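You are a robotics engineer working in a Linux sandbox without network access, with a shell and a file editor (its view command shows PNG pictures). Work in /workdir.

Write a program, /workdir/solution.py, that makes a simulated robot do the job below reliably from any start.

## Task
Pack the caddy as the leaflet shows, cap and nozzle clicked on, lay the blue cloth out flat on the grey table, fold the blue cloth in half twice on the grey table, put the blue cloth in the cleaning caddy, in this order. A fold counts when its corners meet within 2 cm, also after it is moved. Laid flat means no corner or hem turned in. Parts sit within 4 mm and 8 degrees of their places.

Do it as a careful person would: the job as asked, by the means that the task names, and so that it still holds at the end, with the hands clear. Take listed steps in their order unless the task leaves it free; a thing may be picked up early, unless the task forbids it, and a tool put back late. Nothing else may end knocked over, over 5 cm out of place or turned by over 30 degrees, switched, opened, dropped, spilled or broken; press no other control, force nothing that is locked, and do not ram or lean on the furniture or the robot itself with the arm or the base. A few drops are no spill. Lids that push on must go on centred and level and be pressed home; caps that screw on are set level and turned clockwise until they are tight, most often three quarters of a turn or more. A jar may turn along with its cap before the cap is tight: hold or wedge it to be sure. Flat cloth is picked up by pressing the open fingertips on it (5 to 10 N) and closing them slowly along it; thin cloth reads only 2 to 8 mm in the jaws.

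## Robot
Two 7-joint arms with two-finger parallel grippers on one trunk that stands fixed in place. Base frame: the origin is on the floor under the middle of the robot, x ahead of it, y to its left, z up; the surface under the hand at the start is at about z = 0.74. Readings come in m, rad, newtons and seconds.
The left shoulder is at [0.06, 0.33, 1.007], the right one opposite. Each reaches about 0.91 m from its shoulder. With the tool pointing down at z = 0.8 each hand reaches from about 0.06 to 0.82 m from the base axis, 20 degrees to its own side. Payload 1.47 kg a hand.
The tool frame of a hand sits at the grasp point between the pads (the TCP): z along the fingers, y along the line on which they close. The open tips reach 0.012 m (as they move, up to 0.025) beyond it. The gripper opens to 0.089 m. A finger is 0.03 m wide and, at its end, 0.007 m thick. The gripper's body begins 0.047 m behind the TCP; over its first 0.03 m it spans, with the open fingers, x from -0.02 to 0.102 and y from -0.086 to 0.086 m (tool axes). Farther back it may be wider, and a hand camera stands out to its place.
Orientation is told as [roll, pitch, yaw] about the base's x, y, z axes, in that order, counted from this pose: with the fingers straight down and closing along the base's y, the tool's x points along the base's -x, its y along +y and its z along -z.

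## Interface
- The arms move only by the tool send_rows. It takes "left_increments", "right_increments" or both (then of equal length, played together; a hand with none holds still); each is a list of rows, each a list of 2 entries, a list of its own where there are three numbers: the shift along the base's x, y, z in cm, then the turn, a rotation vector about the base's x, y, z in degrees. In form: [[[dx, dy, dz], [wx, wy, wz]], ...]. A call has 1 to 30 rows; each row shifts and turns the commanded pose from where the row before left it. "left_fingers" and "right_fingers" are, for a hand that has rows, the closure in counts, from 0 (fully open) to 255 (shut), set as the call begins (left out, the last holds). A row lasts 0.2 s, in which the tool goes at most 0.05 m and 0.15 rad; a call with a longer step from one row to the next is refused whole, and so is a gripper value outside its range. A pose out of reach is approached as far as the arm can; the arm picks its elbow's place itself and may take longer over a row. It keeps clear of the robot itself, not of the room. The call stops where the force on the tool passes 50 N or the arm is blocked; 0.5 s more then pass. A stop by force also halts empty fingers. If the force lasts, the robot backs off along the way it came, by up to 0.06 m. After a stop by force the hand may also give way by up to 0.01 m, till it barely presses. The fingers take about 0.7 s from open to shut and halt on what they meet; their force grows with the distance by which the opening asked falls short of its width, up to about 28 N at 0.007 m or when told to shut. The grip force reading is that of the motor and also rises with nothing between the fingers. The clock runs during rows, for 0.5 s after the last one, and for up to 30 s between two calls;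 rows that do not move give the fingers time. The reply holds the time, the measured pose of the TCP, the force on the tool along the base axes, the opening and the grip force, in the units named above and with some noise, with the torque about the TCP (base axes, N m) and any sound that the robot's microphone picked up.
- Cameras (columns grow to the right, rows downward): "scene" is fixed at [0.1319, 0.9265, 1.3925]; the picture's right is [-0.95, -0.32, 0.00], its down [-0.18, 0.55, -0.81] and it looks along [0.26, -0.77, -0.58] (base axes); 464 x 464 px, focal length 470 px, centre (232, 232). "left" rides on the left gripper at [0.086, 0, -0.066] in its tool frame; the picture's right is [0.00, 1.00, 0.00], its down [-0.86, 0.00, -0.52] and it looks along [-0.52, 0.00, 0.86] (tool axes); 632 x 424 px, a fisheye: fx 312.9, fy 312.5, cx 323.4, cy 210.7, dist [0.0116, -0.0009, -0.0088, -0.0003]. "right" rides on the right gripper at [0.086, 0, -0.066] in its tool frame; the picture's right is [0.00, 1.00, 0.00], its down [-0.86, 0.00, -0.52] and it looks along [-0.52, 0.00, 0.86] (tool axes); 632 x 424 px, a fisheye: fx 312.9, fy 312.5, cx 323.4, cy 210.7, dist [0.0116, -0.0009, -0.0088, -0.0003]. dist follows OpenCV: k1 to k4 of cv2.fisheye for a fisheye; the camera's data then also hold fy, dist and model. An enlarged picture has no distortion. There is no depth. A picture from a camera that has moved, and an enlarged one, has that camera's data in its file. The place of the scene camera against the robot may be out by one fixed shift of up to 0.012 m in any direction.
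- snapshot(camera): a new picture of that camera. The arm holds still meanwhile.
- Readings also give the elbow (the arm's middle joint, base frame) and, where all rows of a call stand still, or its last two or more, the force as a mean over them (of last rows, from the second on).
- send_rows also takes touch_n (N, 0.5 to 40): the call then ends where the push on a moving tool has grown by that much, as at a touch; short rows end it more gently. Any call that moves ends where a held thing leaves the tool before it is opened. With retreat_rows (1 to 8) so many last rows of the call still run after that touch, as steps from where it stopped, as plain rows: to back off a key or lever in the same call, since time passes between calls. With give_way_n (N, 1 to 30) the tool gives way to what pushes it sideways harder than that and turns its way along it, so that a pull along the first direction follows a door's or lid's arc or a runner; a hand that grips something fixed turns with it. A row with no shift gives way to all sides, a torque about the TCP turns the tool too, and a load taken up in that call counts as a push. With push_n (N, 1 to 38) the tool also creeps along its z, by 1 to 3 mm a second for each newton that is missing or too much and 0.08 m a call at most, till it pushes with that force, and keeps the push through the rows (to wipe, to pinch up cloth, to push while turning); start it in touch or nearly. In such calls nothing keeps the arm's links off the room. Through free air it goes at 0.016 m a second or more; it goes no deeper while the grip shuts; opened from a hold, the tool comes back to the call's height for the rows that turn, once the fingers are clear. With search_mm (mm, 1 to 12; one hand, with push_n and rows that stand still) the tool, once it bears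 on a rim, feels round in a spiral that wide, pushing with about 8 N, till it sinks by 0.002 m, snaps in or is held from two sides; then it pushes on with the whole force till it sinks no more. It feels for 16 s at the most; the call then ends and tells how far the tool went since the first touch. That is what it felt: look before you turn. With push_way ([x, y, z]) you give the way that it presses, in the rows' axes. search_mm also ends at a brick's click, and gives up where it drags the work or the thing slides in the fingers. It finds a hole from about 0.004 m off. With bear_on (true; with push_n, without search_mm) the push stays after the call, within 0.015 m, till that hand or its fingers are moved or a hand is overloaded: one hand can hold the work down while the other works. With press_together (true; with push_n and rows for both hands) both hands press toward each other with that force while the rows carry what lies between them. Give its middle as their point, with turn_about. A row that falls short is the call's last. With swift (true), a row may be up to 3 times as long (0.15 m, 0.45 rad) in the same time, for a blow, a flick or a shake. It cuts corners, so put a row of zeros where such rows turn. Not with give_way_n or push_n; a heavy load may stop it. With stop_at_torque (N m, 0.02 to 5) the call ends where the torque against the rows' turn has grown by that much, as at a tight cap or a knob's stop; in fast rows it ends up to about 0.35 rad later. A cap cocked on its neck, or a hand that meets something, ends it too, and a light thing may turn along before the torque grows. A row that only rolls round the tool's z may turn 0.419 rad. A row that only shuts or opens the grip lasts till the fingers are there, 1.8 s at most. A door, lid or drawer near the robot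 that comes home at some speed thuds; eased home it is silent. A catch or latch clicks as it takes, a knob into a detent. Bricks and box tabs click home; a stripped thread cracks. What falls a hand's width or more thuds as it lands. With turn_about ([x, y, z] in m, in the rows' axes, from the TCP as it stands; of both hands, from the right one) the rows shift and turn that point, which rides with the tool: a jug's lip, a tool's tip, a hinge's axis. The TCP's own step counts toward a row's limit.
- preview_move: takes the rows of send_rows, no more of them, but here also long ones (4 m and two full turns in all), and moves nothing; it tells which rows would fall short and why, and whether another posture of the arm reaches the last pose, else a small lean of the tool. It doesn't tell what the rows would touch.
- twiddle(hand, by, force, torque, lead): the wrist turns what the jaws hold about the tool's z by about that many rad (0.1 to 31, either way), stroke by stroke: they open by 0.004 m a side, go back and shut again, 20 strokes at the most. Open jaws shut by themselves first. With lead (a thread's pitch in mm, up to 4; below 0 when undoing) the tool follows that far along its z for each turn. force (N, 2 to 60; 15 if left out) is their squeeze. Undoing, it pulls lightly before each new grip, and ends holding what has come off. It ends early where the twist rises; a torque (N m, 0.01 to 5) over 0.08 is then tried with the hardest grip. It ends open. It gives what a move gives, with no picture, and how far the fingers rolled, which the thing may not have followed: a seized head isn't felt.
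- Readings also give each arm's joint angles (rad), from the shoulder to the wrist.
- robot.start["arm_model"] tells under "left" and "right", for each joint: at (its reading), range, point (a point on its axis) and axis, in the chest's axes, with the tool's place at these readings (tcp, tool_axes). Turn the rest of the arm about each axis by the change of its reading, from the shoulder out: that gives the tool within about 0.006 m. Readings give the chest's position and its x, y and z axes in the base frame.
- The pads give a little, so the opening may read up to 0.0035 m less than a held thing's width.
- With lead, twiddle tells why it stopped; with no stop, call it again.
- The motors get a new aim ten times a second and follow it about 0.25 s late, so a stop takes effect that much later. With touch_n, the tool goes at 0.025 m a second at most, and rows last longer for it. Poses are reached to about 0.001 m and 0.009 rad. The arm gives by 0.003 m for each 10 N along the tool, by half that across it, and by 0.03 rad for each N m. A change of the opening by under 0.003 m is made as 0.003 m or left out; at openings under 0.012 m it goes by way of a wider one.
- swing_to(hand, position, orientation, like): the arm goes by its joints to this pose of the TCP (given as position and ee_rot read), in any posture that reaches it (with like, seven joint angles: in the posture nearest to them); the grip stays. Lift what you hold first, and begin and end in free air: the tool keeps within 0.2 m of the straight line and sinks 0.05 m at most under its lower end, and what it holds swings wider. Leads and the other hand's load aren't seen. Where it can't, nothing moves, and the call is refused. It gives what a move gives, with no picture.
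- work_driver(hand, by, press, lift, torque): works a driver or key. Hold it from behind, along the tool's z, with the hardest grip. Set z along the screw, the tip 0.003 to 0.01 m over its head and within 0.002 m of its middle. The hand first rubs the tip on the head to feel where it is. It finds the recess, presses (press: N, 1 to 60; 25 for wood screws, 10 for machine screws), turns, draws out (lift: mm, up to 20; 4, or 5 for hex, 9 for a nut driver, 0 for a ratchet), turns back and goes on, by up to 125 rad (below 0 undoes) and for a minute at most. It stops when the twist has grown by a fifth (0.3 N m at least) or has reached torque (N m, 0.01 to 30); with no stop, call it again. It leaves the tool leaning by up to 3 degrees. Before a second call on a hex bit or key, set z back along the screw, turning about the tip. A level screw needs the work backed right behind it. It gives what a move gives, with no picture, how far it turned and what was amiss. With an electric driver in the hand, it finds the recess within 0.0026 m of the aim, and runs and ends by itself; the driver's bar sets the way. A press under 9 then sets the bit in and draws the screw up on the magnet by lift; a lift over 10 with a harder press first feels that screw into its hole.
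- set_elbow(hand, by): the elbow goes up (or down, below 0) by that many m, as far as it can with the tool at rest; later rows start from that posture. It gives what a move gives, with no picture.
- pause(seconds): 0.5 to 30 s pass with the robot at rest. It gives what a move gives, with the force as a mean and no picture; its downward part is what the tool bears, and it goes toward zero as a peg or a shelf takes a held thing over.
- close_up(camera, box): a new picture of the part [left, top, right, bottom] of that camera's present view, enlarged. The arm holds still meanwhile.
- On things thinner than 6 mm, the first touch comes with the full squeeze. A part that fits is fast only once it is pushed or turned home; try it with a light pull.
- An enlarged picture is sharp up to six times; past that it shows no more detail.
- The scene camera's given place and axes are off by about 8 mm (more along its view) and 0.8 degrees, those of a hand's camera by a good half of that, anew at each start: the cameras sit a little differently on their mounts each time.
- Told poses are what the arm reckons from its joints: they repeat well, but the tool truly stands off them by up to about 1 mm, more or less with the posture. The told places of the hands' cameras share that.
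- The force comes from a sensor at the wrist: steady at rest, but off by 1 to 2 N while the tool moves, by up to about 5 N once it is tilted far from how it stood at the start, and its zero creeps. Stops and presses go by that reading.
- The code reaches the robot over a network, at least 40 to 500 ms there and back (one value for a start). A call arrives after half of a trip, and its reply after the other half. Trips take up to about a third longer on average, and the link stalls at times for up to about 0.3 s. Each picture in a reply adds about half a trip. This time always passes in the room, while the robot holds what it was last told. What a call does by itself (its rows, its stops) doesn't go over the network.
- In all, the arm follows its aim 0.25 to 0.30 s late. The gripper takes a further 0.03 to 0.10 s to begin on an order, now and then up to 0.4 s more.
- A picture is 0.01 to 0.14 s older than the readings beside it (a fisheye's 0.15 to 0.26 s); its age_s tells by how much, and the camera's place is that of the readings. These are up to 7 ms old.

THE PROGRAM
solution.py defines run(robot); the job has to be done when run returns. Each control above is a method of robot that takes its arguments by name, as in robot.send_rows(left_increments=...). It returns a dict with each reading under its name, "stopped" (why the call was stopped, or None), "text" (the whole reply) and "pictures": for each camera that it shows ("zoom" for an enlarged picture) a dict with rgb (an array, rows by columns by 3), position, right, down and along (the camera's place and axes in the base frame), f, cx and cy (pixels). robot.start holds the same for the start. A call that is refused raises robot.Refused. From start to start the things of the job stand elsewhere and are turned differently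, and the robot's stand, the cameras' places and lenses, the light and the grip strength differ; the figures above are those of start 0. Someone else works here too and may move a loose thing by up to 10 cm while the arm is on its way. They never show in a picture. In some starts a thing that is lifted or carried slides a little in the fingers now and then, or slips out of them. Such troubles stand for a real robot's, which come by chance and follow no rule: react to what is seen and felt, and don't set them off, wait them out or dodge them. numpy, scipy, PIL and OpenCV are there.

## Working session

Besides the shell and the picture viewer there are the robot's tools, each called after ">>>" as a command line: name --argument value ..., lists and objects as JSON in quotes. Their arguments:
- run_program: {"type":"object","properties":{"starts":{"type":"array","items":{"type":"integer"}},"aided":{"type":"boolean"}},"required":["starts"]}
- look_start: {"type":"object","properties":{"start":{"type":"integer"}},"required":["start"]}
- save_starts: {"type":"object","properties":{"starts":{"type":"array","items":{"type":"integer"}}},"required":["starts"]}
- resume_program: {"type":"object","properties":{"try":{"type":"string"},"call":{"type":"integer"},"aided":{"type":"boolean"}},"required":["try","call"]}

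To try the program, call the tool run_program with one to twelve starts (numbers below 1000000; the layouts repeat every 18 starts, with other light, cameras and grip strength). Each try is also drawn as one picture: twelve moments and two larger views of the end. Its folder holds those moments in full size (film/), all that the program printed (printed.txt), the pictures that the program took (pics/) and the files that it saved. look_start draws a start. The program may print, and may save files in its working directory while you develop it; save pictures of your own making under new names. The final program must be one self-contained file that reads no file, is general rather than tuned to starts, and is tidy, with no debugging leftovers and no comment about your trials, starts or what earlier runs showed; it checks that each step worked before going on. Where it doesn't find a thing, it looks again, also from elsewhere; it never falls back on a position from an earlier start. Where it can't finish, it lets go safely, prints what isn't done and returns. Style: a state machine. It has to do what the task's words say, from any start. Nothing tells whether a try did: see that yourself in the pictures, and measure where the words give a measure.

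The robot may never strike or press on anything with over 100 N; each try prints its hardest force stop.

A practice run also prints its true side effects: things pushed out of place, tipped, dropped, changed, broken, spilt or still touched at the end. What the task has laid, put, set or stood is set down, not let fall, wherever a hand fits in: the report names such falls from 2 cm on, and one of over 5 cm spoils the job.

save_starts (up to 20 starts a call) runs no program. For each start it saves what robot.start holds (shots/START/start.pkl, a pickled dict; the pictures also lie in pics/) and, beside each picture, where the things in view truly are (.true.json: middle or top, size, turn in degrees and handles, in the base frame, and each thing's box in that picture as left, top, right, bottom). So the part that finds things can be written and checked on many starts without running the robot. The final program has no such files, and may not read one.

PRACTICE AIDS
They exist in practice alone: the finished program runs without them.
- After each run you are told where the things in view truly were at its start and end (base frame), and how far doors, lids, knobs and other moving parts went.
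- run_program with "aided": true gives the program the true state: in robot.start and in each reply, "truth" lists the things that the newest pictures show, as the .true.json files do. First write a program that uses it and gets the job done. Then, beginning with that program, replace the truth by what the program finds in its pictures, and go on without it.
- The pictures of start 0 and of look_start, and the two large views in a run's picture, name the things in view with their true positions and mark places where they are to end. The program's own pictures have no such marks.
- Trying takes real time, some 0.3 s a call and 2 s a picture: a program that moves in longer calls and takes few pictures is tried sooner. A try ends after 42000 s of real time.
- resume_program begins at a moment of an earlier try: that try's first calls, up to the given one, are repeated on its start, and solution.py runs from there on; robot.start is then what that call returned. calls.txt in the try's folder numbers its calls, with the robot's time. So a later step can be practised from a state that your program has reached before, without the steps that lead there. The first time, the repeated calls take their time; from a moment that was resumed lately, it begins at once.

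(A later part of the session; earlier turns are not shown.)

```bash
cd /workdir && cut -c1-230 runs/067_start188/log.txt | sed -n '120,190p'; echo ======; grep -n "FIND_PART nozzle" runs/067_start191/log.txt | head -1 | cut -d: -f1 | xargs -I{} sh -c "cut -c1-230 runs/067_start191/log.txt | sed -n '{},+75p'"
```

```text
   #127 send_rows TEXT heard: snap
      press 37 {} z 0.8471 F [-9.1  1.2 37.3] gap 27.5 True [0.589, -0.397, 0.843]
      press 2 {} z 0.8475 F [-0.2 -2.4  4.6] gap 27.5 True [0.589, -0.397, 0.843]
#130 t=337.4 real=520 CHECK_SEAT cap | r [ 0.5687 -0.3235  0.8707] gap 47.2
      seated True cap s0.58 [ 0.5872 -0.3931  0.8425] t0.1 ERR[ 0.2  1.9 -0.5] T0 off [-0.3  0.1 -0.6]
#132 t=338.8 real=522 NOTE_PACKED cap | r [ 0.5688 -0.3228  0.8708] gap 88.7
#132 t=338.8 real=522 NEXT_PART cap | r [ 0.5688 -0.3228  0.8708] gap 88.7
#132 t=338.8 real=522 FIND_PART nozzle | r [ 0.5688 -0.3228  0.8708] gap 88.7
      slab wood True [0.3935 0.2469 0.758 ] 74 1.00
      parts nozzle s0.66 [ 0.4526 -0.1397  0.7749] t100.0 ERR[ 187.6 -439.7   10.9] T100
#134 t=342.5 real=527 REACH_FOR_PART nozzle | r [ 0.5688 -0.3228  0.8708] gap 88.7
      plan NO PLAN
      see None
#138 t=350.9 real=540 FIND_PART nozzle | r [ 0.4526 -0.0821  0.8804] gap 88.7
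      slab tan True [ 0.4487 -0.3512  0.769 ] 216 0.95
      parts nozzle s0.52 [ 0.4744 -0.1705  0.7459] t100.0 ERR[ 209.4 -470.5  -18.1] T100
#140 t=357.1 real=546 REACH_FOR_PART nozzle | r [ 0.5402 -0.1506  1.059 ] gap 88.7
      plan NO PLAN
      see None
#143 t=360.9 real=553 FIND_PART nozzle | r [ 0.4559 -0.1701  0.8887] gap 88.7
      slab tan True [ 0.449  -0.3513  0.769 ] 216 0.95
      parts nozzle s0.59 [ 0.4747 -0.1716  0.7459] t100.0 ERR[ 209.7 -471.6  -18.1] T100
#145 t=365.3 real=558 REACH_FOR_PART nozzle | r [ 0.5413 -0.1503  1.059 ] gap 88.7
      plan NO PLAN
      see None
#148 t=369.1 real=565 FIND_PART nozzle | r [ 0.4566 -0.1713  0.8887] gap 88.7
      slab tan True [ 0.4489 -0.3512  0.769 ] 216 0.96
      parts nozzle s0.57 [ 0.4739 -0.1721  0.7459] t100.0 ERR[ 208.9 -472.1  -18.1] T100
#150 t=373.1 real=569 REACH_FOR_PART nozzle | r [ 0.5406 -0.1504  1.0595] gap 88.7
      plan left g100/12 1.79: az29 ln0 c0.09 o34 > az300 ln0 c0.00 o34 @0.29,-0.04
      see None
#154 t=382.5 real=582 FIND_PART nozzle | r [ 0.2498 -0.6396  1.0202] gap 88.7
      slab wood True [0.3932 0.247  0.758 ] 74 1.00
      parts nozzle s0.67 [0.2283 0.6503 0.7459] t100.0 ERR[-36.7 350.3 -18.1] T100
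#156 t=387.3 real=589 REACH_FOR_PART nozzle | r [ 0.2498 -0.6396  1.0202] gap 88.7
GIVEUP dev limit {'reach the spray': 1, 'pick up the spray': 1, 'carry the spray': 1, 'seat the spray': 1, 'find the brush': 1, 'reach the brush': 2, 'pick up the brush': 2, 'carry the brush': 2, 'move the brush on': 1, 'seat the 
#156 t=387 real=589 AFTER_PACKING gaps 88.7 88.7 apart 1111 open 0.28 top 72 C [[477, 78, 1], [372, 5, 1], [369, -109, 1], [568, 27, 6]]
#156 t=387 real=589 FIND_CORNERS gaps 88.7 88.7 apart 1111 open 0.28 top 72 C [[477, 78, 1], [372, 5, 1], [369, -109, 1], [568, 27, 6]]
      slab tan True [ 0.4491 -0.3517  0.769 ] 216 0.99
      slab wood True [0.3926 0.2458 0.758 ] 74 0.94
#159 t=392 real=597 WIDEN_GAP gaps 88.7 88.7 apart 300 open 0.28 top 72 C [[477, 78, 1], [372, 5, 1], [369, -109, 1], [568, 27, 6]]
#164 t=408 real=615 FIND_CORNERS gaps 0.0 88.7 apart 847 open 0.28 top 72 C [[477, 78, 1], [372, 5, 1], [369, -109, 1], [568, 27, 6]]
      slab tan True [ 0.4493 -0.3519  0.769 ] 216 0.99
      slab wood True [0.3977 0.2748 0.758 ] 84 0.95
      choose take_hem [('l', 'C3[0 0] s0.74', ''), ('r', 'C2[ 1 -1] s0.78', '')] out -6 [460  35] #169 top 0.90/1 C3 C2; 0.48/1 C3 --; 0.47/1 C3 --;
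#169 t=412 real=627 TAKE_HEM gaps 88.7 88.7 apart 300 open 0.28 top 72 C [[477, 78, 1], [372, 5, 1], [369, -109, 1], [568, 27, 6]]
      holds [('l', 88.7, 1.0467)]
      holds [('r', 88.7, 1.0466)]
      pinch left C3[0 3] s0.52 #171
      pinch right C2[0 0] s0.31 #172
      holds [('l', 2.9, 0.7668)]
      holds [('r', 2.9, 0.7666)]
#175 t=430 real=691 HANG_CLOTH gaps 2.9 2.9 apart 196 open 0.27 top 68 C [[478, 80, 1], [372, 6, 1], [381, -96, 1], [554, 22, 3]]
      holds [('l', 2.9, 1.1143), ('r', 2.9, 1.1164)]
   #177 send_rows STOP stopped in row 1 (left hand): the force on the tool changed by as much as was asked; the commanded pose now li
      holds [('l', 2.9, 1.1178), ('r', 2.9, 1.1182)]
#177 t=437 real=743 DRAW_OUT gaps 2.9 2.9 apart 319 open 0.06 top 370 C [[248, 239, 31], [193, -87, 36], [209, -114, 353], [246, 231, 354]]
#179 t=443 real=782 CHECK_FLAT gaps 50.0 50.0 apart 315 open 0.98 top 8 C [[321, 243, 1], [285, -99, 1], [631, -144, 1], [667, 197, 8]]
      slab tan True [ 0.45   -0.3516  0.769 ] 216 1.00
      quad len [350 350 351 349] dents [4 4 4 2] tips [1 3 8 6] ['C3[2 0]', 'C0[0 1]', 'C1[-4 -4]', 'C2[-2 -6]'] #182
#182 t=448 real=790 FIRST_FOLD gaps 88.7 88.7 apart 395 open 0.98 top 8 C [[321, 243, 1], [285, -99, 1], [631, -144, 1], [667, 197, 8]]
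      strip [0.4699 0.0295 0.74  ] turn 75
      lift side 173 skew 6
      holds [('l', 88.7, 1.1391)]
      holds [('r', 88.7, 1.0591)]
      pinch left C0[0 1] s0.77 #184
      pinch right C1[1 1] s0.51 #185
      holds [('l', 2.3, 0.7663)]
      holds [('r', 2.9, 0.7666)]
#189 t=466 real=852 LAY_HALF gaps 2.3 2.3 apart 305 open 0.12 top 372 C [[266, -73, 355], [595, -164, 356], [606, -148, 37], [264, -90, 38]]
      holds [('l', 2.3, 0.8457), ('r', 2.3, 0.8448)]
======
#111 t=266.5 real=387 FIND_PART nozzle | l [ 0.4451 -0.2383  0.8704] gap 88.7
      slab wood True [0.4251 0.2972 0.758 ] 99 1.00
      parts nozzle s0.46 [0.328  0.273  0.7809] t0.0 ERR[-6.  -4.  16.9] T100
#113 t=272.7 real=395 REACH_FOR_PART nozzle | l [0.3803 0.3305 1.0601] gap 88.7
      plan right g0/12 0.33: az89 ln0 c0.00 o34 > az15 ln0 c0.01 o34 FINAL
      see nozzle s0.98 [0.3342 0.2763 0.7639] t100.0 ERR[ 0.2 -0.7 -0.1] T100
      plan right g100/12 1.44: az35 ln0 c0.00 o34 > az300 ln0 c0.00 o34 @0.57,0.06
#117 t=285.1 real=408 REACH_FOR_PART nozzle | r [0.3274 0.2733 0.8523] gap 88.7
      plan right g100/12 1.44: az35 ln0 c0.00 o34 > az300 ln0 c0.00 o34 @0.57,0.06
      see nozzle s0.77 [0.3332 0.2772 0.7639] t100.0 ERR[-0.8  0.2 -0.1] T100
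      plan right g100/12 1.40: az35 ln0 c0.00 o34 > az300 ln0 c0.00 o34 @0.57,0.06
#119 t=290.9 real=416 GRASP_PART nozzle | r [0.3261 0.2697 0.8504] gap 88.7
#122 t=297.4 real=422 CARRY_PART nozzle | r [0.325  0.2713 0.7858] gap 14.5
#123 t=301.8 real=430 SET_PART_DOWN nozzle | r [0.565  0.0681 0.8125] gap 14.5
   #124 send_rows STOP stopped in row 6 (right hand): the force on the tool changed by as much as was asked; the commanded pose now l
#126 t=307.0 real=437 REACH_FOR_PART nozzle | r [0.5642 0.0683 0.8707] gap 34.8
      plan right g-45/13 0.79: az119 ln54 c0.19 o34 > az285 ln-44 c0.16 o34 FINAL
      see None
#129 t=313.9 real=447 FIND_PART nozzle | r [0.5971 0.0124 0.8351] gap 88.7
      slab wood True [0.4254 0.2963 0.758 ] 99 1.00
      parts nozzle s0.69 [0.5686 0.0549 0.7629] t0.0 ERR[-0.4 -7.1 -0.1] T180
#132 t=326.1 real=458 REACH_FOR_PART nozzle | r [ 0.2504 -0.639   1.02  ] gap 88.7
      plan right g0/12 0.31: az59 ln0 c0.00 o34 > az15 ln0 c0.01 o34 FINAL
      see None
#136 t=337.8 real=473 FIND_PART nozzle | r [0.5687 0.0545 0.8349] gap 88.7
      slab wood True [0.4252 0.2963 0.758 ] 99 1.00
      parts nozzle s0.68 [0.5685 0.0551 0.7629] t0.0 ERR[-0.5 -6.9 -0.1] T180
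      slab tan False
      parts nozzle s0.68 [0.5689 0.0696 0.7629] t0.0 ERR[-0.1  7.6 -0.1] T180
#142 t=360.6 real=498 REACH_FOR_PART nozzle | r [ 0.5406 -0.1502  1.058 ] gap 88.7
      plan left g100/12 2.15: az14 ln0 c0.04 o34 > az300 ln0 c0.00 o34 @0.49,0.14
      see None
#146 t=373.4 real=513 FIND_PART nozzle | r [ 0.2493 -0.64    1.0201] gap 88.7
      slab wood True [0.4251 0.2975 0.758 ] 99 0.96
      parts nozzle s0.82 [0.5779 0.0458 0.7459] t100.0 ERR[  8.9 -16.2 -17.1] T180
#148 t=377.9 real=518 REACH_FOR_PART nozzle | r [ 0.2493 -0.64    1.0202] gap 88.7
      plan right g100/12 1.98: az119 ln0 c0.00 o34 > az255 ln100 c1.48 o34 FINAL
      see None
#152 t=388.5 real=531 FIND_PART nozzle | r [0.5839 0.0366 0.8327] gap 88.7
      slab wood True [0.4253 0.2964 0.758 ] 99 1.00
      parts nozzle s0.68 [0.5687 0.0549 0.7629] t0.0 ERR[-0.3 -7.1 -0.1] T180
#155 t=400.7 real=543 REACH_FOR_PART nozzle | r [ 0.2498 -0.6408  1.02  ] gap 88.7
GIVEUP dev limit {'reach the spray': 1, 'pick up the spray': 1, 'carry the spray': 1, 'seat the spray': 1, 'find the brush': 1, 'reach the brush': 1, 'pick up the brush': 1, 'carry the brush': 1, 'seat the brush': 1, 'find the blo
#155 t=401 real=543 AFTER_PACKING gaps 88.7 88.7 apart 890 open 0.25 top 71 C [[395, 85, 1], [307, 3, 1], [332, -136, 1], [456, 43, 1]]
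#155 t=401 real=543 FIND_CORNERS gaps 88.7 88.7 apart 890 open 0.25 top 71 C [[395, 85, 1], [307, 3, 1], [332, -136, 1], [456, 43, 1]]
      slab tan True [ 0.452  -0.4614  0.769 ] 334 0.71
      slab wood True [0.4255 0.2967 0.758 ] 99 0.88
#158 t=405 real=553 WIDEN_GAP gaps 88.7 88.7 apart 299 open 0.25 top 71 C [[395, 85, 1], [307, 3, 1], [332, -136, 1], [456, 43, 1]]
#163 t=428 real=576 FIND_CORNERS gaps 0.0 88.7 apart 886 open 0.25 top 71 C [[395, 85, 1], [307, 3, 1], [332, -136, 1], [456, 43, 1]]
      slab tan True [ 0.4518 -0.4613  0.769 ] 334 0.74
      slab wood True [0.4246 0.3345 0.758 ] 90 0.88
      choose take_hem [('r', 'C2[-1 -3] s0.40', ''), ('l', '-- s0.72', 'P')] out 6 [460  30] #168 top 0.39/1 -- C2; 0.38/1 -- C2; 0.37/1 -- C2;
#168 t=434 real=597 TAKE_HEM gaps 88.7 88.7 apart 300 open 0.25 top 71 C [[395, 85, 1], [307, 3, 1], [332, -136, 1], [456, 43, 1]]
      holds [('r', 88.7, 1.0464)]
      pinch right C2[ 1 -1] s0.52 #170
      holds [('r', 2.5, 0.7663)]
      holds [('r', 2.5, 0.7924)]
      holds [('l', 88.7, 1.0454)]
      pinch left -- s-0.55 #176
      holds [('l', 2.7, 0.7656)]
#179 t=459 real=680 HANG_CLOTH gaps 2.7 2.5 apart 166 open 0.25 top 68 C [[402, 84, 1], [306, 7, 1], [293, -116, 27], [484, 8, 27]]
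      holds [('l', 2.7, 1.1155), ('r', 2.5, 1.1212)]
   #181 send_rows STOP stopped in row 2 (right hand): the force on the tool changed by as much as was asked; the commanded pose now l
      holds [('l', 2.5, 1.1174), ('r', 2.5, 1.1204)]
#181 t=467 real=729 DRAW_OUT gaps 2.5 2.5 apart 249 open 0.08 top 374 C [[198, 218, 40], [221, -107, 38], [243, -136, 354], [184, 177, 374]]
#183 t=473 real=769 CHECK_FLAT gaps 50.0 50.0 apart 244 open 0.97 top 19 C [[268, 200, 1], [306, -142, 1], [653, -126, 1], [619, 216, 3]]
      slab tan True [ 0.4505 -0.4617  0.769 ] 334 0.96
      quad len [350 344 349 351] dents [4 4 4 3] tips [5 3 7 5] ['C3[-2  4]', 'C0[-1 -4]', 'C1[-4 -4]', 'C2[-3 -4]'] #186
#186 t=479 real=777 FIRST_FOLD gaps 88.7 88.7 apart 465 open 0.97 top 19 C [[268, 200, 1], [306, -142, 1], [653, -126, 1], [619, 216, 3]]
      strip [0.4549 0.0145 0.74  ] turn 75
      lift side -174 skew 13
      holds [('l', 88.7, 1.1394)]
      holds [('r', 88.7, 1.0591)]
      pinch left C0[ 0 -1] s0.24 #188
      pinch right C1[1 0] s0.30 #189
      holds [('l', 2.5, 0.7659)]
```

```bash
cd /workdir && cat src/g_pack.py
```

```text
# ---------------------------------------------------------------- moving about

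class GiveUp(Exception):
    """The job can't be finished; the message says why."""


def overhead(x, y, z=1.16, lean=31):
    """The pose that has the hand's camera over that point; at the usual lean it looks straight down."""
    R = tool_axes(0.0, np.radians(lean))
    return np.array([x, y, z]) - R @ [0.086, 0, -0.066], R


def is_low(R):
    """Whether a hand turned like that sees what is before it at a grazing angle."""
    return R[2, 2] > -0.62 or R[2, 0] < -0.3


LOAD_HEADROOM = 0.045
PARKED = {hand: (np.array([0.25, 0.64 * side, 1.02]), tool_axes(0.6 * side)) for hand, side in SIDE.items()}
LOOKOUTS = [(0.42, 0.33), (0.58, 0.2), (0.34, 0.0), (0.42, -0.4), (0.58, -0.15), (0.34, 0.47), (0.52, 0.5),
            (0.5, -0.58)]


class Worker:
    """What every stage of the job needs: safe travel, looking round, and a count of attempts."""

    def __init__(self, robot):
        self.body = Body(robot)
        self.cameras = Cameras(self.body)
        self.room = Room([arm.shoulder for arm in self.body.arms.values()])
        self.attempts = Counter()

    def attempt(self, what, limit):
        self.attempts[what] += 1
        if self.attempts[what] > limit:
            raise GiveUp(f"could not {what}")
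        return self.attempts[what]

    def go(self, routes, step=Body.STEP, gap=None, **options):
        gaps = None if gap is None else dict.fromkeys(routes, gap)
        return self.body.follow(self.body.through(routes, step), gaps, **options)

    def shift(self, hands, shifts, step=Body.STEP, gap=None, **options):
        """Moves the hands through places that are given from where each of them is."""
        routes = {hand: [(self.body.at(hand) + shift, None) for shift in shifts] for hand in hands}
        return self.go(routes, step, gap, **options)

    def off_shoulder(self, hand, places, turns):
        """Those places on a way, moved forward where the fingers or the camera would cut close by the other arm."""
        x, y, _ = (np.array([places, places + turns @ [0.1, 0, -0.06]]) - self.body.arms[other(hand)].shoulder).T
        apart, ramp = np.hypot(x, y), 0.03 * np.arange(len(places))[:, None]
        keep = np.minimum(np.minimum(apart[0] + ramp, apart[-1] + ramp[::-1]), 0.26)
        short = (np.sqrt(np.maximum(keep ** 2 - y ** 2, 0)) - x) * (apart < keep - 1e-6)
        return places + short.max(1, initial=0)[:, None] * heading(0)

    def route(self, hand, p, R, obstacles, load):
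        """Poses from here to there, raised wherever the hand would pass too close over something; a load gets more
        room, since it may swing down between the pads."""
        way = [self.body.pose(hand)] + self.body.way_round(hand, p, R, 12)
        places, turns = (np.array(column) for column in zip(*way))
        places = self.off_shoulder(hand, places, turns)
        points = np.concatenate(hand_shape(0.03, max(self.body.gap(hand), 0.03) if load is not None else FULL_GAP))
        points, headroom = (points, 0.02) if load is None else (np.r_[points, load], LOAD_HEADROOM)
        lifts = np.maximum(headroom - obstacles.clearance(places, turns, points, 0.02), 0)
        lifts = np.max([np.roll(np.pad(lifts, 1), by) for by in (-1, 0, 1)], axis=0)[1:-1]
        return list(zip(places + lifts[:, None] * UP, turns)) + [(p, R)]

    def change_posture(self, hand, p, R):
        """Lifts the hand well clear and swings the arm into its usual posture on the way to a pose."""
        def aloft(p, R):
            places = np.linspace(at_height(p, 1.02), [0.42, 0.25 * SIDE[hand], 1.02], 6)
            arm = self.body.arms[hand]
            return places[np.minimum(arm.slack(arm.postures(places, np.array([R] * 6))), 0.25).argmax()], R

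        here, turned = self.body.pose(hand)
        if here[2] < 1.0:
            rising = [(at_height(here, max(here[2], 0.93)), None), aloft(here, turned)]
            self.go({hand: rising})
        self.body.swing(hand, *aloft(p, R))

    def path_to(self, hand, p, R, obstacles, load):
        path = self.body.rows_along(hand, self.route(hand, p, R, obstacles, load)) + [(p, R)] * 2
        if self.body.keeps_posture(hand, path):
            return path
        self.change_posture(hand, p, R)
        return self.body.rows_along(hand, self.route(hand, p, R, obstacles, load)) + [(p, R)] * 2

    def travel(self, goals, load=None, but=(), gaps=None):
        """Takes hands to poses clear of everything known, and tells whether they got there. A hand that is held up by
        the robot itself is drawn out into the open, so that its next way starts free."""
        away = {hand: goal for hand, goal in goals.items() if not self.body.is_at(hand, *goal)}
        gaps = gaps or {}
        paths = {hand: [goals[hand]] * 2 for hand, gap in gaps.items() if abs(self.body.gap(hand) - gap) > 0.003}
        if away:
            obstacles = Obstacles(self.room.heights(but))
            paths |= {hand: self.path_to(hand, *goal, obstacles, load) for hand, goal in away.items()}
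        if paths and self.body.follow(paths, {hand: gap for hand, gap in gaps.items() if hand in paths})["stopped"]:
            return False
        for hand, goal in goals.items():
            if not self.body.is_at(hand, *goal, 0.005) and self.body.is_at(hand, *goal, 0.03):
                self.body.move(hand, *goal)
            elif list(paths) == [hand] and self.body.is_held_up() and self.body.at(hand)[2] > 0.88:
                self.shift([hand], [0.07 * heading(0)])
        return all(self.body.is_at(hand, *goal, 0.005) for hand, goal in goals.items())

    def park(self, hand):
        """Takes a hand out of the other's way."""
        for _ in range(3):
            if not self.body.is_at(hand, *PARKED[hand], 0.03):
                self.travel({hand: PARKED[hand]}, gaps={hand: FULL_GAP})
            if SIDE[hand] * self.body.at(hand)[1] > 0.5:
                return
        raise GiveUp(f"could not take the {hand} hand out of the other's way")

    def look_down_on(self, x, y):
        hand = "left" if y >= 0 else "right"
        if SIDE[hand] * self.body.at(other(hand))[1] > -0.3 or abs(y) < 0.1:
            self.park(other(hand))
        self.travel({hand: overhead(x, y)}, gaps={hand: FULL_GAP})
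        return self.cameras.look(hand)

    def see_slab(self, slab, view, hidden=False):
        """Finds the caddy or the board anew in a wide view; what is packed in the caddy moves with it."""
        rough = spot_slab(slab, view, self.room)
        laid = fit_slab(rough, view, self.room.hides(view) | hidden)
        if rough.score > 0.45 and laid.score > 0.55:
            self.room.lay(laid)
        return rough.score > 0.45 and laid.score > 0.55

    def confirm_slab(self, slab, view, hidden):
        """Tells whether a view shows the caddy or the board about where it was, and notes its exact place."""
        laid = fit_slab(self.room.slabs[slab], view, self.room.hides(view) | hidden)
        if laid.score > 0.55:
            self.room.lay(laid)
        return laid.score > 0.55

    def push_board(self, side, costs, distance):
        """Pushes against one of the board's long sides with the shut fingers of the left hand, at the best of those
        places along it."""
        board, arm, ways = self.room.slabs[BOARD], self.body.arms["left"], list(product(costs, (1, -1)))
        p = np.array([at_height(board.place([side * 0.064, along, 0]), TABLE + 0.032) for along, _ in ways])
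        R = np.array([tool_axes(board.yaw + flip * np.pi / 2) for _, flip in ways])
        clear = Obstacles(self.room.heights()).clearance(p, R, np.concatenate(hand_shape(0, 0)), 0.0025) > 0
        best = np.argmax(np.minimum(arm.slack(arm.postures(p, R)), 0.3) + clear - [costs[along] for along, _ in ways])
        p, R, push = p[best], R[best], -side * heading(board.yaw)
        self.park("right")
        if not self.travel({"left": (p + 0.035 * UP, R)}, gaps={"left": 0}):
            return
        if not self.body.move("left", p, R, step=0.005, touch_n=4)["stopped"]:
            self.body.move("left", p + distance * push, R, step=0.005, touch_n=15)
        self.go({"left": [(p, R), (p + 0.06 * UP, R)]})

    def see_parts(self, view):
        """Notes where the loose parts are, and gives all their sightings. A standing brush hardly shows from above,
        so the board's hole counts as a sighting of it, to be checked from close by like any other."""
        found = [matches[0] for matches in sightings(set(PARTS) - self.room.packed, view, self.room)]
        if BOARD in self.room.slabs and not self.attempts["carry the brush"]:
            in_hole = at_height(self.room.slabs[BOARD].centre, HOLE_FLOOR + BRUSH.length / 2)
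            found.append(Placed(BRUSH, in_hole, UP, 0.48))
        for placed in sorted(found, key=lambda placed: merit(placed) - self.room.doubt(placed)):
            if merit(placed) - self.room.doubt(placed) > 0.3:
                self.room.parts[placed.part] = placed
        return found


# ---------------------------------------------------------------- packing the caddy

STEM_PROBES = 0.0012 * np.array([(0, 0), (-2, 0), (2, 0), (-1, 1.7), (1, -1.7), (-1, -1.7), (1, 1.7), (-4, 0), (4, 0),
                                 (-6, 0), (6, 0), (-3, 1.7), (-3, -1.7), (3, 1.7), (3, -1.7), (-8, 0), (8, 0)])


class Packer(Worker):
    """The states that take the five parts to their places, in the leaflet's order."""

    def __init__(self, robot):
        super().__init__(robot)
        self.part = self.trip = self.held = None
        self.failed, self.false_leads, self.clicked = [], [], False

    def look_round(self):
        """Learns how the cameras sit and finds the caddy, the board, the parts and the cloth."""
        self.travel({hand: overhead(0.57, 0.22 * side) for hand, side in SIDE.items()}, gaps=BOTH_OPEN)
        far = {hand: self.cameras.calibrate(hand) for hand in HANDS}
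        self.travel({"left": overhead(*LOOKOUTS[0]), "right": overhead(*LOOKOUTS[3])})
        near = {hand: self.cameras.look(hand) for hand in HANDS}
        for slab, hand in ((CADDY, "right"), (BOARD, "left")):
            any(self.see_slab(slab, view) for view in (near[hand], far[hand], far[other(hand)]))
        for view in (*near.values(), *far.values()):
            self.room.see_cloth(view)
        self.see_parts(far["left"])
        self.see_parts(near["left"])
        return self.next_part if CADDY in self.room.slabs else self.find_caddy

    def find_caddy(self):
        x, y = LOOKOUTS[(2 + self.attempt("find the caddy", 6)) % len(LOOKOUTS)]
        return self.next_part if self.see_slab(CADDY, self.look_down_on(x, y)) else self.find_caddy

    def next_part(self):
        part = next((part for part in PARTS if part not in self.room.packed), None)
        if part is not self.part:
            self.part, self.failed, self.false_leads = part, [], []
        if part is None:
            return self.after_packing
        return self.reach_for_part if part is SPRAY and part in self.room.parts else self.find_part

    def find_part(self):
        """Looks from above, first near where the part was last seen and then from elsewhere."""
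        last = self.room.parts.get(self.part)
        near = np.array(LOOKOUTS[0]) if last is None else last.centre[:2]
        self.attempt(f"find the {self.part.name}", 8)

        def promise(placed):
            misled = sum(np.linalg.norm((placed.centre - lead)[:2]) < 0.02 for lead in self.false_leads)
            return merit(placed) - 0.2 * misled

        for x, y in sorted(LOOKOUTS, key=lambda lookout: np.linalg.norm(lookout - near)):
            view = self.look_down_on(x, y)
            self.see_slab(BOARD if y > 0 else CADDY, view)
            self.room.see_cloth(view)
            leads = [placed for placed in self.see_parts(view) if placed.part is self.part and promise(placed) > 0.33]
            if leads:
                self.room.parts[self.part] = max(
                    leads, key=lambda placed: promise(placed) - min(np.linalg.norm(placed.centre[:2] - near), 0.3))
                return self.reach_for_part
        self.false_leads = []
        return self.find_part

    def see_seated(self, view):
        """The part at its place in the caddy, if that is what the picture shows."""
        self.confirm_slab(CADDY, view, seat_of(self.part, self.room).cover(view))
        seen = fit_outline(seat_of(self.part, self.room), view, np.eye(3) / 0.003, np.eye(3)[:2] / 0.02,
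                           floor=CADDY_TOP + 0.003)
        return seen if seen.score > 0.4 and self.is_seated(seen) else None

    def see_part(self, hand, expected):
        """The exact place of the part, looked for where it should be and then in the whole view."""
        def promise(place):
            placed, rough_score = place
            return placed.score + 1.5 * rough_score - 2.5 * min(np.linalg.norm(placed.centre - expected.centre), 0.1)

        for points in (expected.rings(), None):
            view = self.cameras.look(hand, points, 0.025)
            if np.linalg.norm(expected.centre - seat_of(self.part, self.room).centre) < 0.045:
                seen = self.see_seated(view)
                if seen is not None:
                    return seen
            rivals = {self.part, CAP} if self.part is SPRAY else {self.part}
            leads = [m for m in sightings(rivals, view, self.room, expected.centre) if m[0].part is self.part]
            leads = leads[:3] + [by_edges(expected, view, self.room)] * (points is not None)
            places = [(pin_down(matches, view, self.room), matches[0].score) for matches in leads if matches]
            best, _ = max(places, key=promise, default=(replace(expected, score=0.0), 0))
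            if self.part is BRUSH:
                best = self.see_brush_askew(best, expected, view) or best
            if best.score > self.part.fair_fit:
                self.see_surroundings(view, best)
                return best if points is not None else replace(best, score=0.0)
        return None

    def see_brush_askew(self, best, expected, view):
        """The brush as it leans in the board's or the caddy's hole, unless the best fit has it upright in there."""
        for slab, own in ((BOARD, np.zeros(3)), (CADDY, [*HOLES[BRUSH][:2], 0])):
            laid = self.room.slabs.get(slab)
            near = laid is not None and np.linalg.norm((laid.place(own) - expected.centre)[:2]) < 0.04
            if near and self.confirm_slab(slab, view, best.cover(view)):
                hole = self.room.slabs[slab].place(own)
                if best.score > BRUSH.fair_fit and best.tilt < 0.1 and np.linalg.norm((best.centre - hole)[:2]) < 0.005:
                    return None
                askew = askew_in(hole, BRUSH, view)
                return askew if askew.score > best.score - 0.03 and askew.tilt > 0.1 else None
        return None

    def see_surroundings(self, view, seen):
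        """Sets right what a close view of a part shows of the board and of the other loose parts."""
< truncated lines 276-323 >
...bs(q - self.body.joints(hand)).sum(1))
        best = np.argmax(np.minimum(arm.slack(q), 0.4) - 0.02 * effort)
        return p[best], R[best]

    def make_room(self):
        """Pushes the board a little away from a part that lies too close to it for a finger."""
        placed, board = self.room.parts[self.part], self.room.slabs.get(BOARD)
        self.attempt(f"get at the {self.part.name}", 3)
        beside = board is not None and (np.abs(board.own(placed.centre)[:2]) < BOARD.outline[2, :2] + 0.05).all()
        if not beside or placed.centre[2] - placed.part.rise(placed.axis) > TABLE + 0.006:
            return self.find_part
        x, y, _ = board.own(placed.centre)
        places = [y + way * (placed.part.length / 2 + apart) for way, apart in product((-1, 1), (0.025, 0.05))]
        self.push_board(np.sign(x), {along: abs(along - y) + 5 * along ** 2 for along in places}, 0.034)
        return self.find_part

    def is_seated(self, placed):
        seat = seat_of(placed.part, self.room)
        return np.linalg.norm(placed.centre - seat.centre) < 0.005 and angle(placed.axis, seat.axis) < 0.12

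    def holds_part(self):
        width = self.trip.grip.width(self.part)
        return 0.7 * width < self.body.gap(self.trip.hand) < width + 0.003

    def grasp_part(self):
        hand, pick, placed = self.trip.hand, self.trip.pick, self.room.parts[self.part]
        self.attempt(f"pick up the {self.part.name}", 9)
        before = pick.p - 0.03 * pick.R[:, 2]
        self.go({hand: [(stand_off(pick.p, pick.R), pick.R), (before, None)]}, 0.015, pick.opening)
        self.body.move(hand, pick.p, pick.R, step=0.005, touch_n=4)
        if self.body.is_at(hand, pick.p, pick.R, 0.0025):
            self.body.still([hand], 1, {hand: 0})
            if self.holds_part():
                p, R = self.body.pose(hand)
                self.held = Placed(self.part, (placed.centre - p) @ R * [1, 0, 1], unit(placed.axis @ R * [1, 0, 1]))
                return self.carry_part
        self.failed.append((hand, pick.p, pick.R))
        self.let_go(hand, pick.opening)
        return self.reach_for_part

    def let_go(self, hand, opening):
        p, R = self.body.pose(hand)
        self.body.still([hand], 1, {hand: opening})
        self.go({hand: [(p - 0.03 * R[:, 2], R), (stand_off(p, R, 0.01), R)]}, 0.015)

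    def in_hand(self):
        p, R = self.body.pose(self.trip.hand)
        return Placed(self.part, p + R @ self.held.centre, R @ self.held.axis)

    def pose_for(self, target, R):
        """The tool pose, turned as little as may be from R, that has the held part at the target."""
        axis = R @ self.held.axis
        R = turn(unit(np.cross(axis, target.axis)) * angle(axis, target.axis)) @ R
        return target.centre - R @ self.held.centre, R

    def carry_to(self, p, R):
        return self.travel({self.trip.hand: (p, R)}, self.held.rings(8).reshape(-1, 3), but=(self.part,))

    def carry_part(self):
        """Takes the part before its seat or over its stopover; a low hand first has a look at the seat from above."""
        trip, hand = self.trip, self.trip.hand
        self.attempt(f"carry the {self.part.name}", 14)
        if trip.final and is_low(trip.place.R):
            camera_side = azimuth_of(np.cross(UP, trip.place.R[:, 1]))
            R = np.array([tool_axes(camera_side, lean) for lean in (0.35, 0.1, -0.15, -0.35)])
            mouth, arm = trip.target.at(ENTRY[self.part]), self.body.arms[hand]
            p = mouth - R @ [0.05, 0, 0.12]
            steepest = np.minimum(arm.slack(arm.postures(p, R)), 0.08).argmax()
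            arrived = self.carry_to(p[steepest], R[steepest])
            if arrived and self.holds_part() and not self.see_seat(self.cameras.look(hand, mouth, 0.075)):
                return self.find_seat
        target = seat_of(self.part, self.room) if trip.final else trip.target
        p, R = self.pose_for(target, trip.place.R)
        goal = stand_off(p, R, ENTRY[self.part] + 0.02) if trip.final else p + LOAD_HEADROOM * UP
        arrived = self.holds_part() and self.carry_to(goal, R)
        if not self.holds_part():
            return self.part_dropped
        if not arrived:
            self.failed.append((hand, trip.place.p, trip.place.R))
            return self.replan_carry(well_held=not self.body.has_bumped(hand))
        return self.aim_part if trip.final else self.set_part_down

    def replan_carry(self, well_held=True):
        """Finds another end for the trip; a part that is badly held or won't go in is put down, to be taken afresh."""
        to_seat = well_held and self.attempts[f"seat the {self.part.name}"] % 3 != 2 and self.base_is_packed()
        trip = Planner(self.body, self.room, self.part, self.failed).onward(self.trip, to_seat)
        if trip is None:
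            raise GiveUp(f"found nowhere to put the {self.part.name}")
        self.trip = trip
        return self.carry_part

    def base_is_packed(self):
        return self.part not in BASES or BASES[self.part][0] in self.room.packed

    def part_dropped(self):
        below = at_height(self.in_hand().centre, TABLE + self.part.radius)
        self.room.parts[self.part] = Placed(self.part, below, heading(0))
        self.false_leads, self.held = [], None
        return self.find_part

    def feel_down(self, hand, p, R):
        """Lowers the hand towards a pose till it meets something, and tells how far above the pose that was."""
        self.body.move(hand, p - 0.002 * UP, R, step=0.003, touch_n=3)
        return self.body.at(hand)[2] - p[2]

    def press(self, hand, force, rows, **options):
        """Bears down with that force, and notes the click of a part that goes home."""
        reply = self.body.still([hand], rows, push_n=force, push_way=[0, 0, -1], **options)
        self.clicked |= any(sound in reply["text"] for sound in ("snap", "click"))

    def set_part_down(self):
        hand, target = self.trip.hand, self.trip.target
        self.attempts[f"move the {self.part.name} on"] += 1
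        p, R = self.pose_for(target, self.trip.place.R)
        landed = self.body.move(hand, p + 0.012 * UP, R, step=0.005, touch_n=7)["stopped"]
        if not landed and self.feel_down(hand, p, R) < -0.0015:
            self.press(hand, 2, 2)
        self.release()
        return self.reach_for_part if self.base_is_packed() else self.next_part

    def release(self):
        self.room.parts[self.part], self.held = self.in_hand(), None
        self.let_go(self.trip.hand, self.trip.place.opening)

    def see_held(self, view):
        """Finds how the part sits in the fingers by now: it can only have slid and turned along the pads."""
        seen = fit_held(self.in_hand(), view)
        if seen.score > 0.45:
            p, R = view.tool
            self.held = Placed(self.part, (seen.centre - p) @ R * [1, 0, 1], seen.axis @ R)
        return seen

    def see_seat(self, view):
        """Finds the caddy, or the bottle that takes the part, where it was expected."""
        in_place = self.confirm_slab(CADDY, view, self.in_hand().cover(view))
        if self.part not in BASES:
            return in_place
        base = fit_outline(self.room.parts[BASES[self.part][0]], view, UP[None] / 0.0005, np.eye(3)[:2] / 0.01,
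                           floor=CADDY_TOP + 0.003, hidden=self.in_hand().cover(view))
        if base.score > 0.5:
            self.room.parts[base.part] = base
        return base.score > 0.5 or in_place and shows_shoulder(base, view)

    def aim_part(self):
        """Looks at the part in the hand and at its seat, which may have been moved meanwhile."""
        hand, seat = self.trip.hand, seat_of(self.part, self.room)
        view = self.cameras.look(hand, np.concatenate([seat.rings(), self.in_hand().rings()]), 0.035)
        if self.see_held(view).score < 0.3 and self.part is CAP and wrong_way_round(self.in_hand(), view):
            return self.replan_carry(well_held=False)
        return self.seat_part if is_low(view.tool[1]) or self.see_seat(view) else self.find_seat

    def find_seat(self):
        """Looks for the caddy from high up, past the held part; a bottle that has left it is no longer packed."""
        hand, tries = self.trip.hand, self.attempt(f"see where the {self.part.name} goes", 6)
        x, y = self.room.slabs[CADDY].centre[:2] + [-0.09, 0.07 * SIDE[hand] * (1 - tries % 2)]
        self.carry_to(*overhead(x, y, 1.2))
        view = self.cameras.look(hand)
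        base, hidden = BASES[self.part][0] if self.part in BASES else None, self.in_hand().cover(view)
        found = self.see_slab(CADDY, view, hidden) or self.confirm_slab(CADDY, view, hidden)
        if found and base and not shows_shoulder(self.room.parts[base], view):
            self.room.packed.discard(base)
        return self.replan_carry if self.holds_part() else self.part_dropped

    def seat_part(self):
        """Feels the part into its place, searching round where it lands on the rim, and presses a push fit home."""
        hand, seat, entry = self.trip.hand, seat_of(self.part, self.room), ENTRY[self.part]
        tries, pushed_on = self.attempt(f"seat the {self.part.name}", 7), self.part in BASES
        p, R = self.pose_for(seat, self.trip.place.R)
        above = p + (entry + 0.008) * UP
        self.go({hand: [(above + 0.008 * UP, R), (above, None), (above, None)]}, 0.02)
        if not self.holds_part():
            return self.part_dropped

        def on_rim():
            return not self.clicked and self.body.at(hand)[2] - p[2] > 0.7 * entry

        self.clicked = False
        if self.part is NOZZLE:
            met = self.find_stem(hand, p, R)
        else:
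            met = self.feel_down(hand, p, R) > -0.0012 or not pushed_on
        if met and self.part is NOZZLE:
            self.push_home(hand)
        if met and (on_rim() or self.part is NOZZLE and not self.clicked):
            self.press(hand, 36 if pushed_on else 8, 3, search_mm=5)
        if met and pushed_on:
            self.push_home(hand)
        elif met and self.body.at(hand)[2] - p[2] > 0.0015:
            self.press(hand, 5, 2)
        if not met or on_rim():
            self.body.move(hand, above + 0.015 * UP, R, step=0.01)
            self.failed += [(hand, self.trip.place.p, self.trip.place.R)] * (tries > 1)
            return self.find_seat
        self.release()
        return self.check_seat

    def find_stem(self, hand, p, R):
        """Touches down round the aim till the nozzle sinks deeper at some places than at others, and leaves it at the
        middle of those: only there is its mouth over the stem. Pushed anywhere else, it would tip in the fingers."""
        def touch(place):
            z = p[2] + max(ENTRY[NOZZLE], *heights) + 0.004
            self.go({hand: [(at_height(self.body.at(hand), z), R), (at_height(place, z), R)]})
            return self.feel_down(hand, place, R)

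        forward = unit(at_height(R[:, 2] + 0.1 * R[:, 0], 0))
        todo = list(p + STEM_PROBES @ [forward, np.cross(UP, forward)])
        places, heights = [], []
        while todo and np.ptp(heights or 0) < 0.0012:
            place = todo.pop(0)
            height = touch(place) if heights else self.feel_down(hand, place, R)
            if height > 0.004:
                places, heights = places + [place], heights + [height]
            elif heights:
                todo = [other_place for other_place in todo if np.linalg.norm(other_place - place) > 0.007]
            else:
                return False
        deep = np.array(places)[np.array(heights) <= max(min(heights), max(heights) - 0.0009)]
        return np.allclose(deep, place) or touch(deep.mean(0)) > 0.004

    def push_home(self, hand):
        """Pushes hard unless the part has clicked already, and takes the load off again."""
        if not self.clicked:
            self.press(hand, 37, 6)
        if self.body.force(hand)[2] > 5:
            self.press(hand, 2, 2)

    def check_seat(self):
        """Looks whether the part is in its place; for a push fit it is the click that counts."""
        hand, seat = self.trip.hand, seat_of(self.part, self.room)
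        self.body.still([hand], 1, {hand: FULL_GAP})
        seen = self.see_seated(self.cameras.look(hand, seat.rings(), 0.04))
        if seen is None and self.part not in BASES:
            return self.reach_for_part
        self.room.parts[self.part] = seen or seat_of(self.part, self.room)
        return self.note_packed

    def note_packed(self):
        if self.part in BASES and not self.clicked:
            return self.press_home
        self.room.packed.add(self.part)
        self.clicked = False
        return self.next_part

    def press_home(self):
        """Sets a part that hasn't clicked yet upright between the pads, from two sides, and presses on its top."""
        hand, seat, arm = "right", seat_of(self.part, self.room), self.body.arms["right"]
        self.attempt(f"click the {self.part.name} on", 4)
        R = np.array([tool_axes(azimuth) for azimuth in np.arange(12) * np.pi / 6])
        width = 2 * self.part.radius
        p = seat.at(0.006) + tip_length(width) * UP
        slack = arm.slack(arm.postures(np.array([p] * 12), R))
        best = np.argmax(np.min([np.roll(slack, by) for by in range(4)], axis=0))
        self.park("left")
        self.body.move(hand, self.body.at(hand) + 0.02 * UP)
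        if not self.travel({hand: (p + 0.06 * UP, R[best])}, gaps={hand: FULL_GAP}):
            return self.reach_for_part
        for turned, last in ((R[best], False), (R[best - 3], True)):
            self.body.move(hand, p + 0.06 * UP, turned)
            if not self.body.move(hand, p + 0.004 * UP, turned, step=0.005, touch_n=4)["stopped"]:
                self.body.still([hand], 1, {hand: 0})
            is_there = abs(self.body.gap(hand) - width) < 0.004
            if is_there and last:
                self.press(hand, 18, 3)
                self.press(hand, 2, 2)
            self.let_go(hand, FULL_GAP)
            if not is_there:
                return self.find_base
        p = seat.at(self.part.length) + tip_length(0) * UP + 0.0035 * turned[:, 1] * (self.part is NOZZLE)
        self.body.move(hand, p + 0.025 * UP, gap=0, step=0.002)
        if self.feel_down(hand, p - 0.003 * UP, turned) > 0:
            self.push_home(hand)
            self.clicked |= abs(self.body.at(hand)[2] - p[2]) < 0.0015
        self.body.move(hand, p + 0.04 * UP, turned, step=0.02)
        self.trip = replace(self.trip, hand=hand)
        return self.check_seat

    def find_base(self):
        """The fingers didn't find the part on its bottle: either the caddy has been moved, or the part has come off."""
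        before = seat_of(self.part, self.room).centre
        self.see_slab(CADDY, self.look_down_on(*before[:2]))
        moved = np.linalg.norm(seat_of(self.part, self.room).centre - before) > 0.005
        return self.press_home if moved else self.find_part
```

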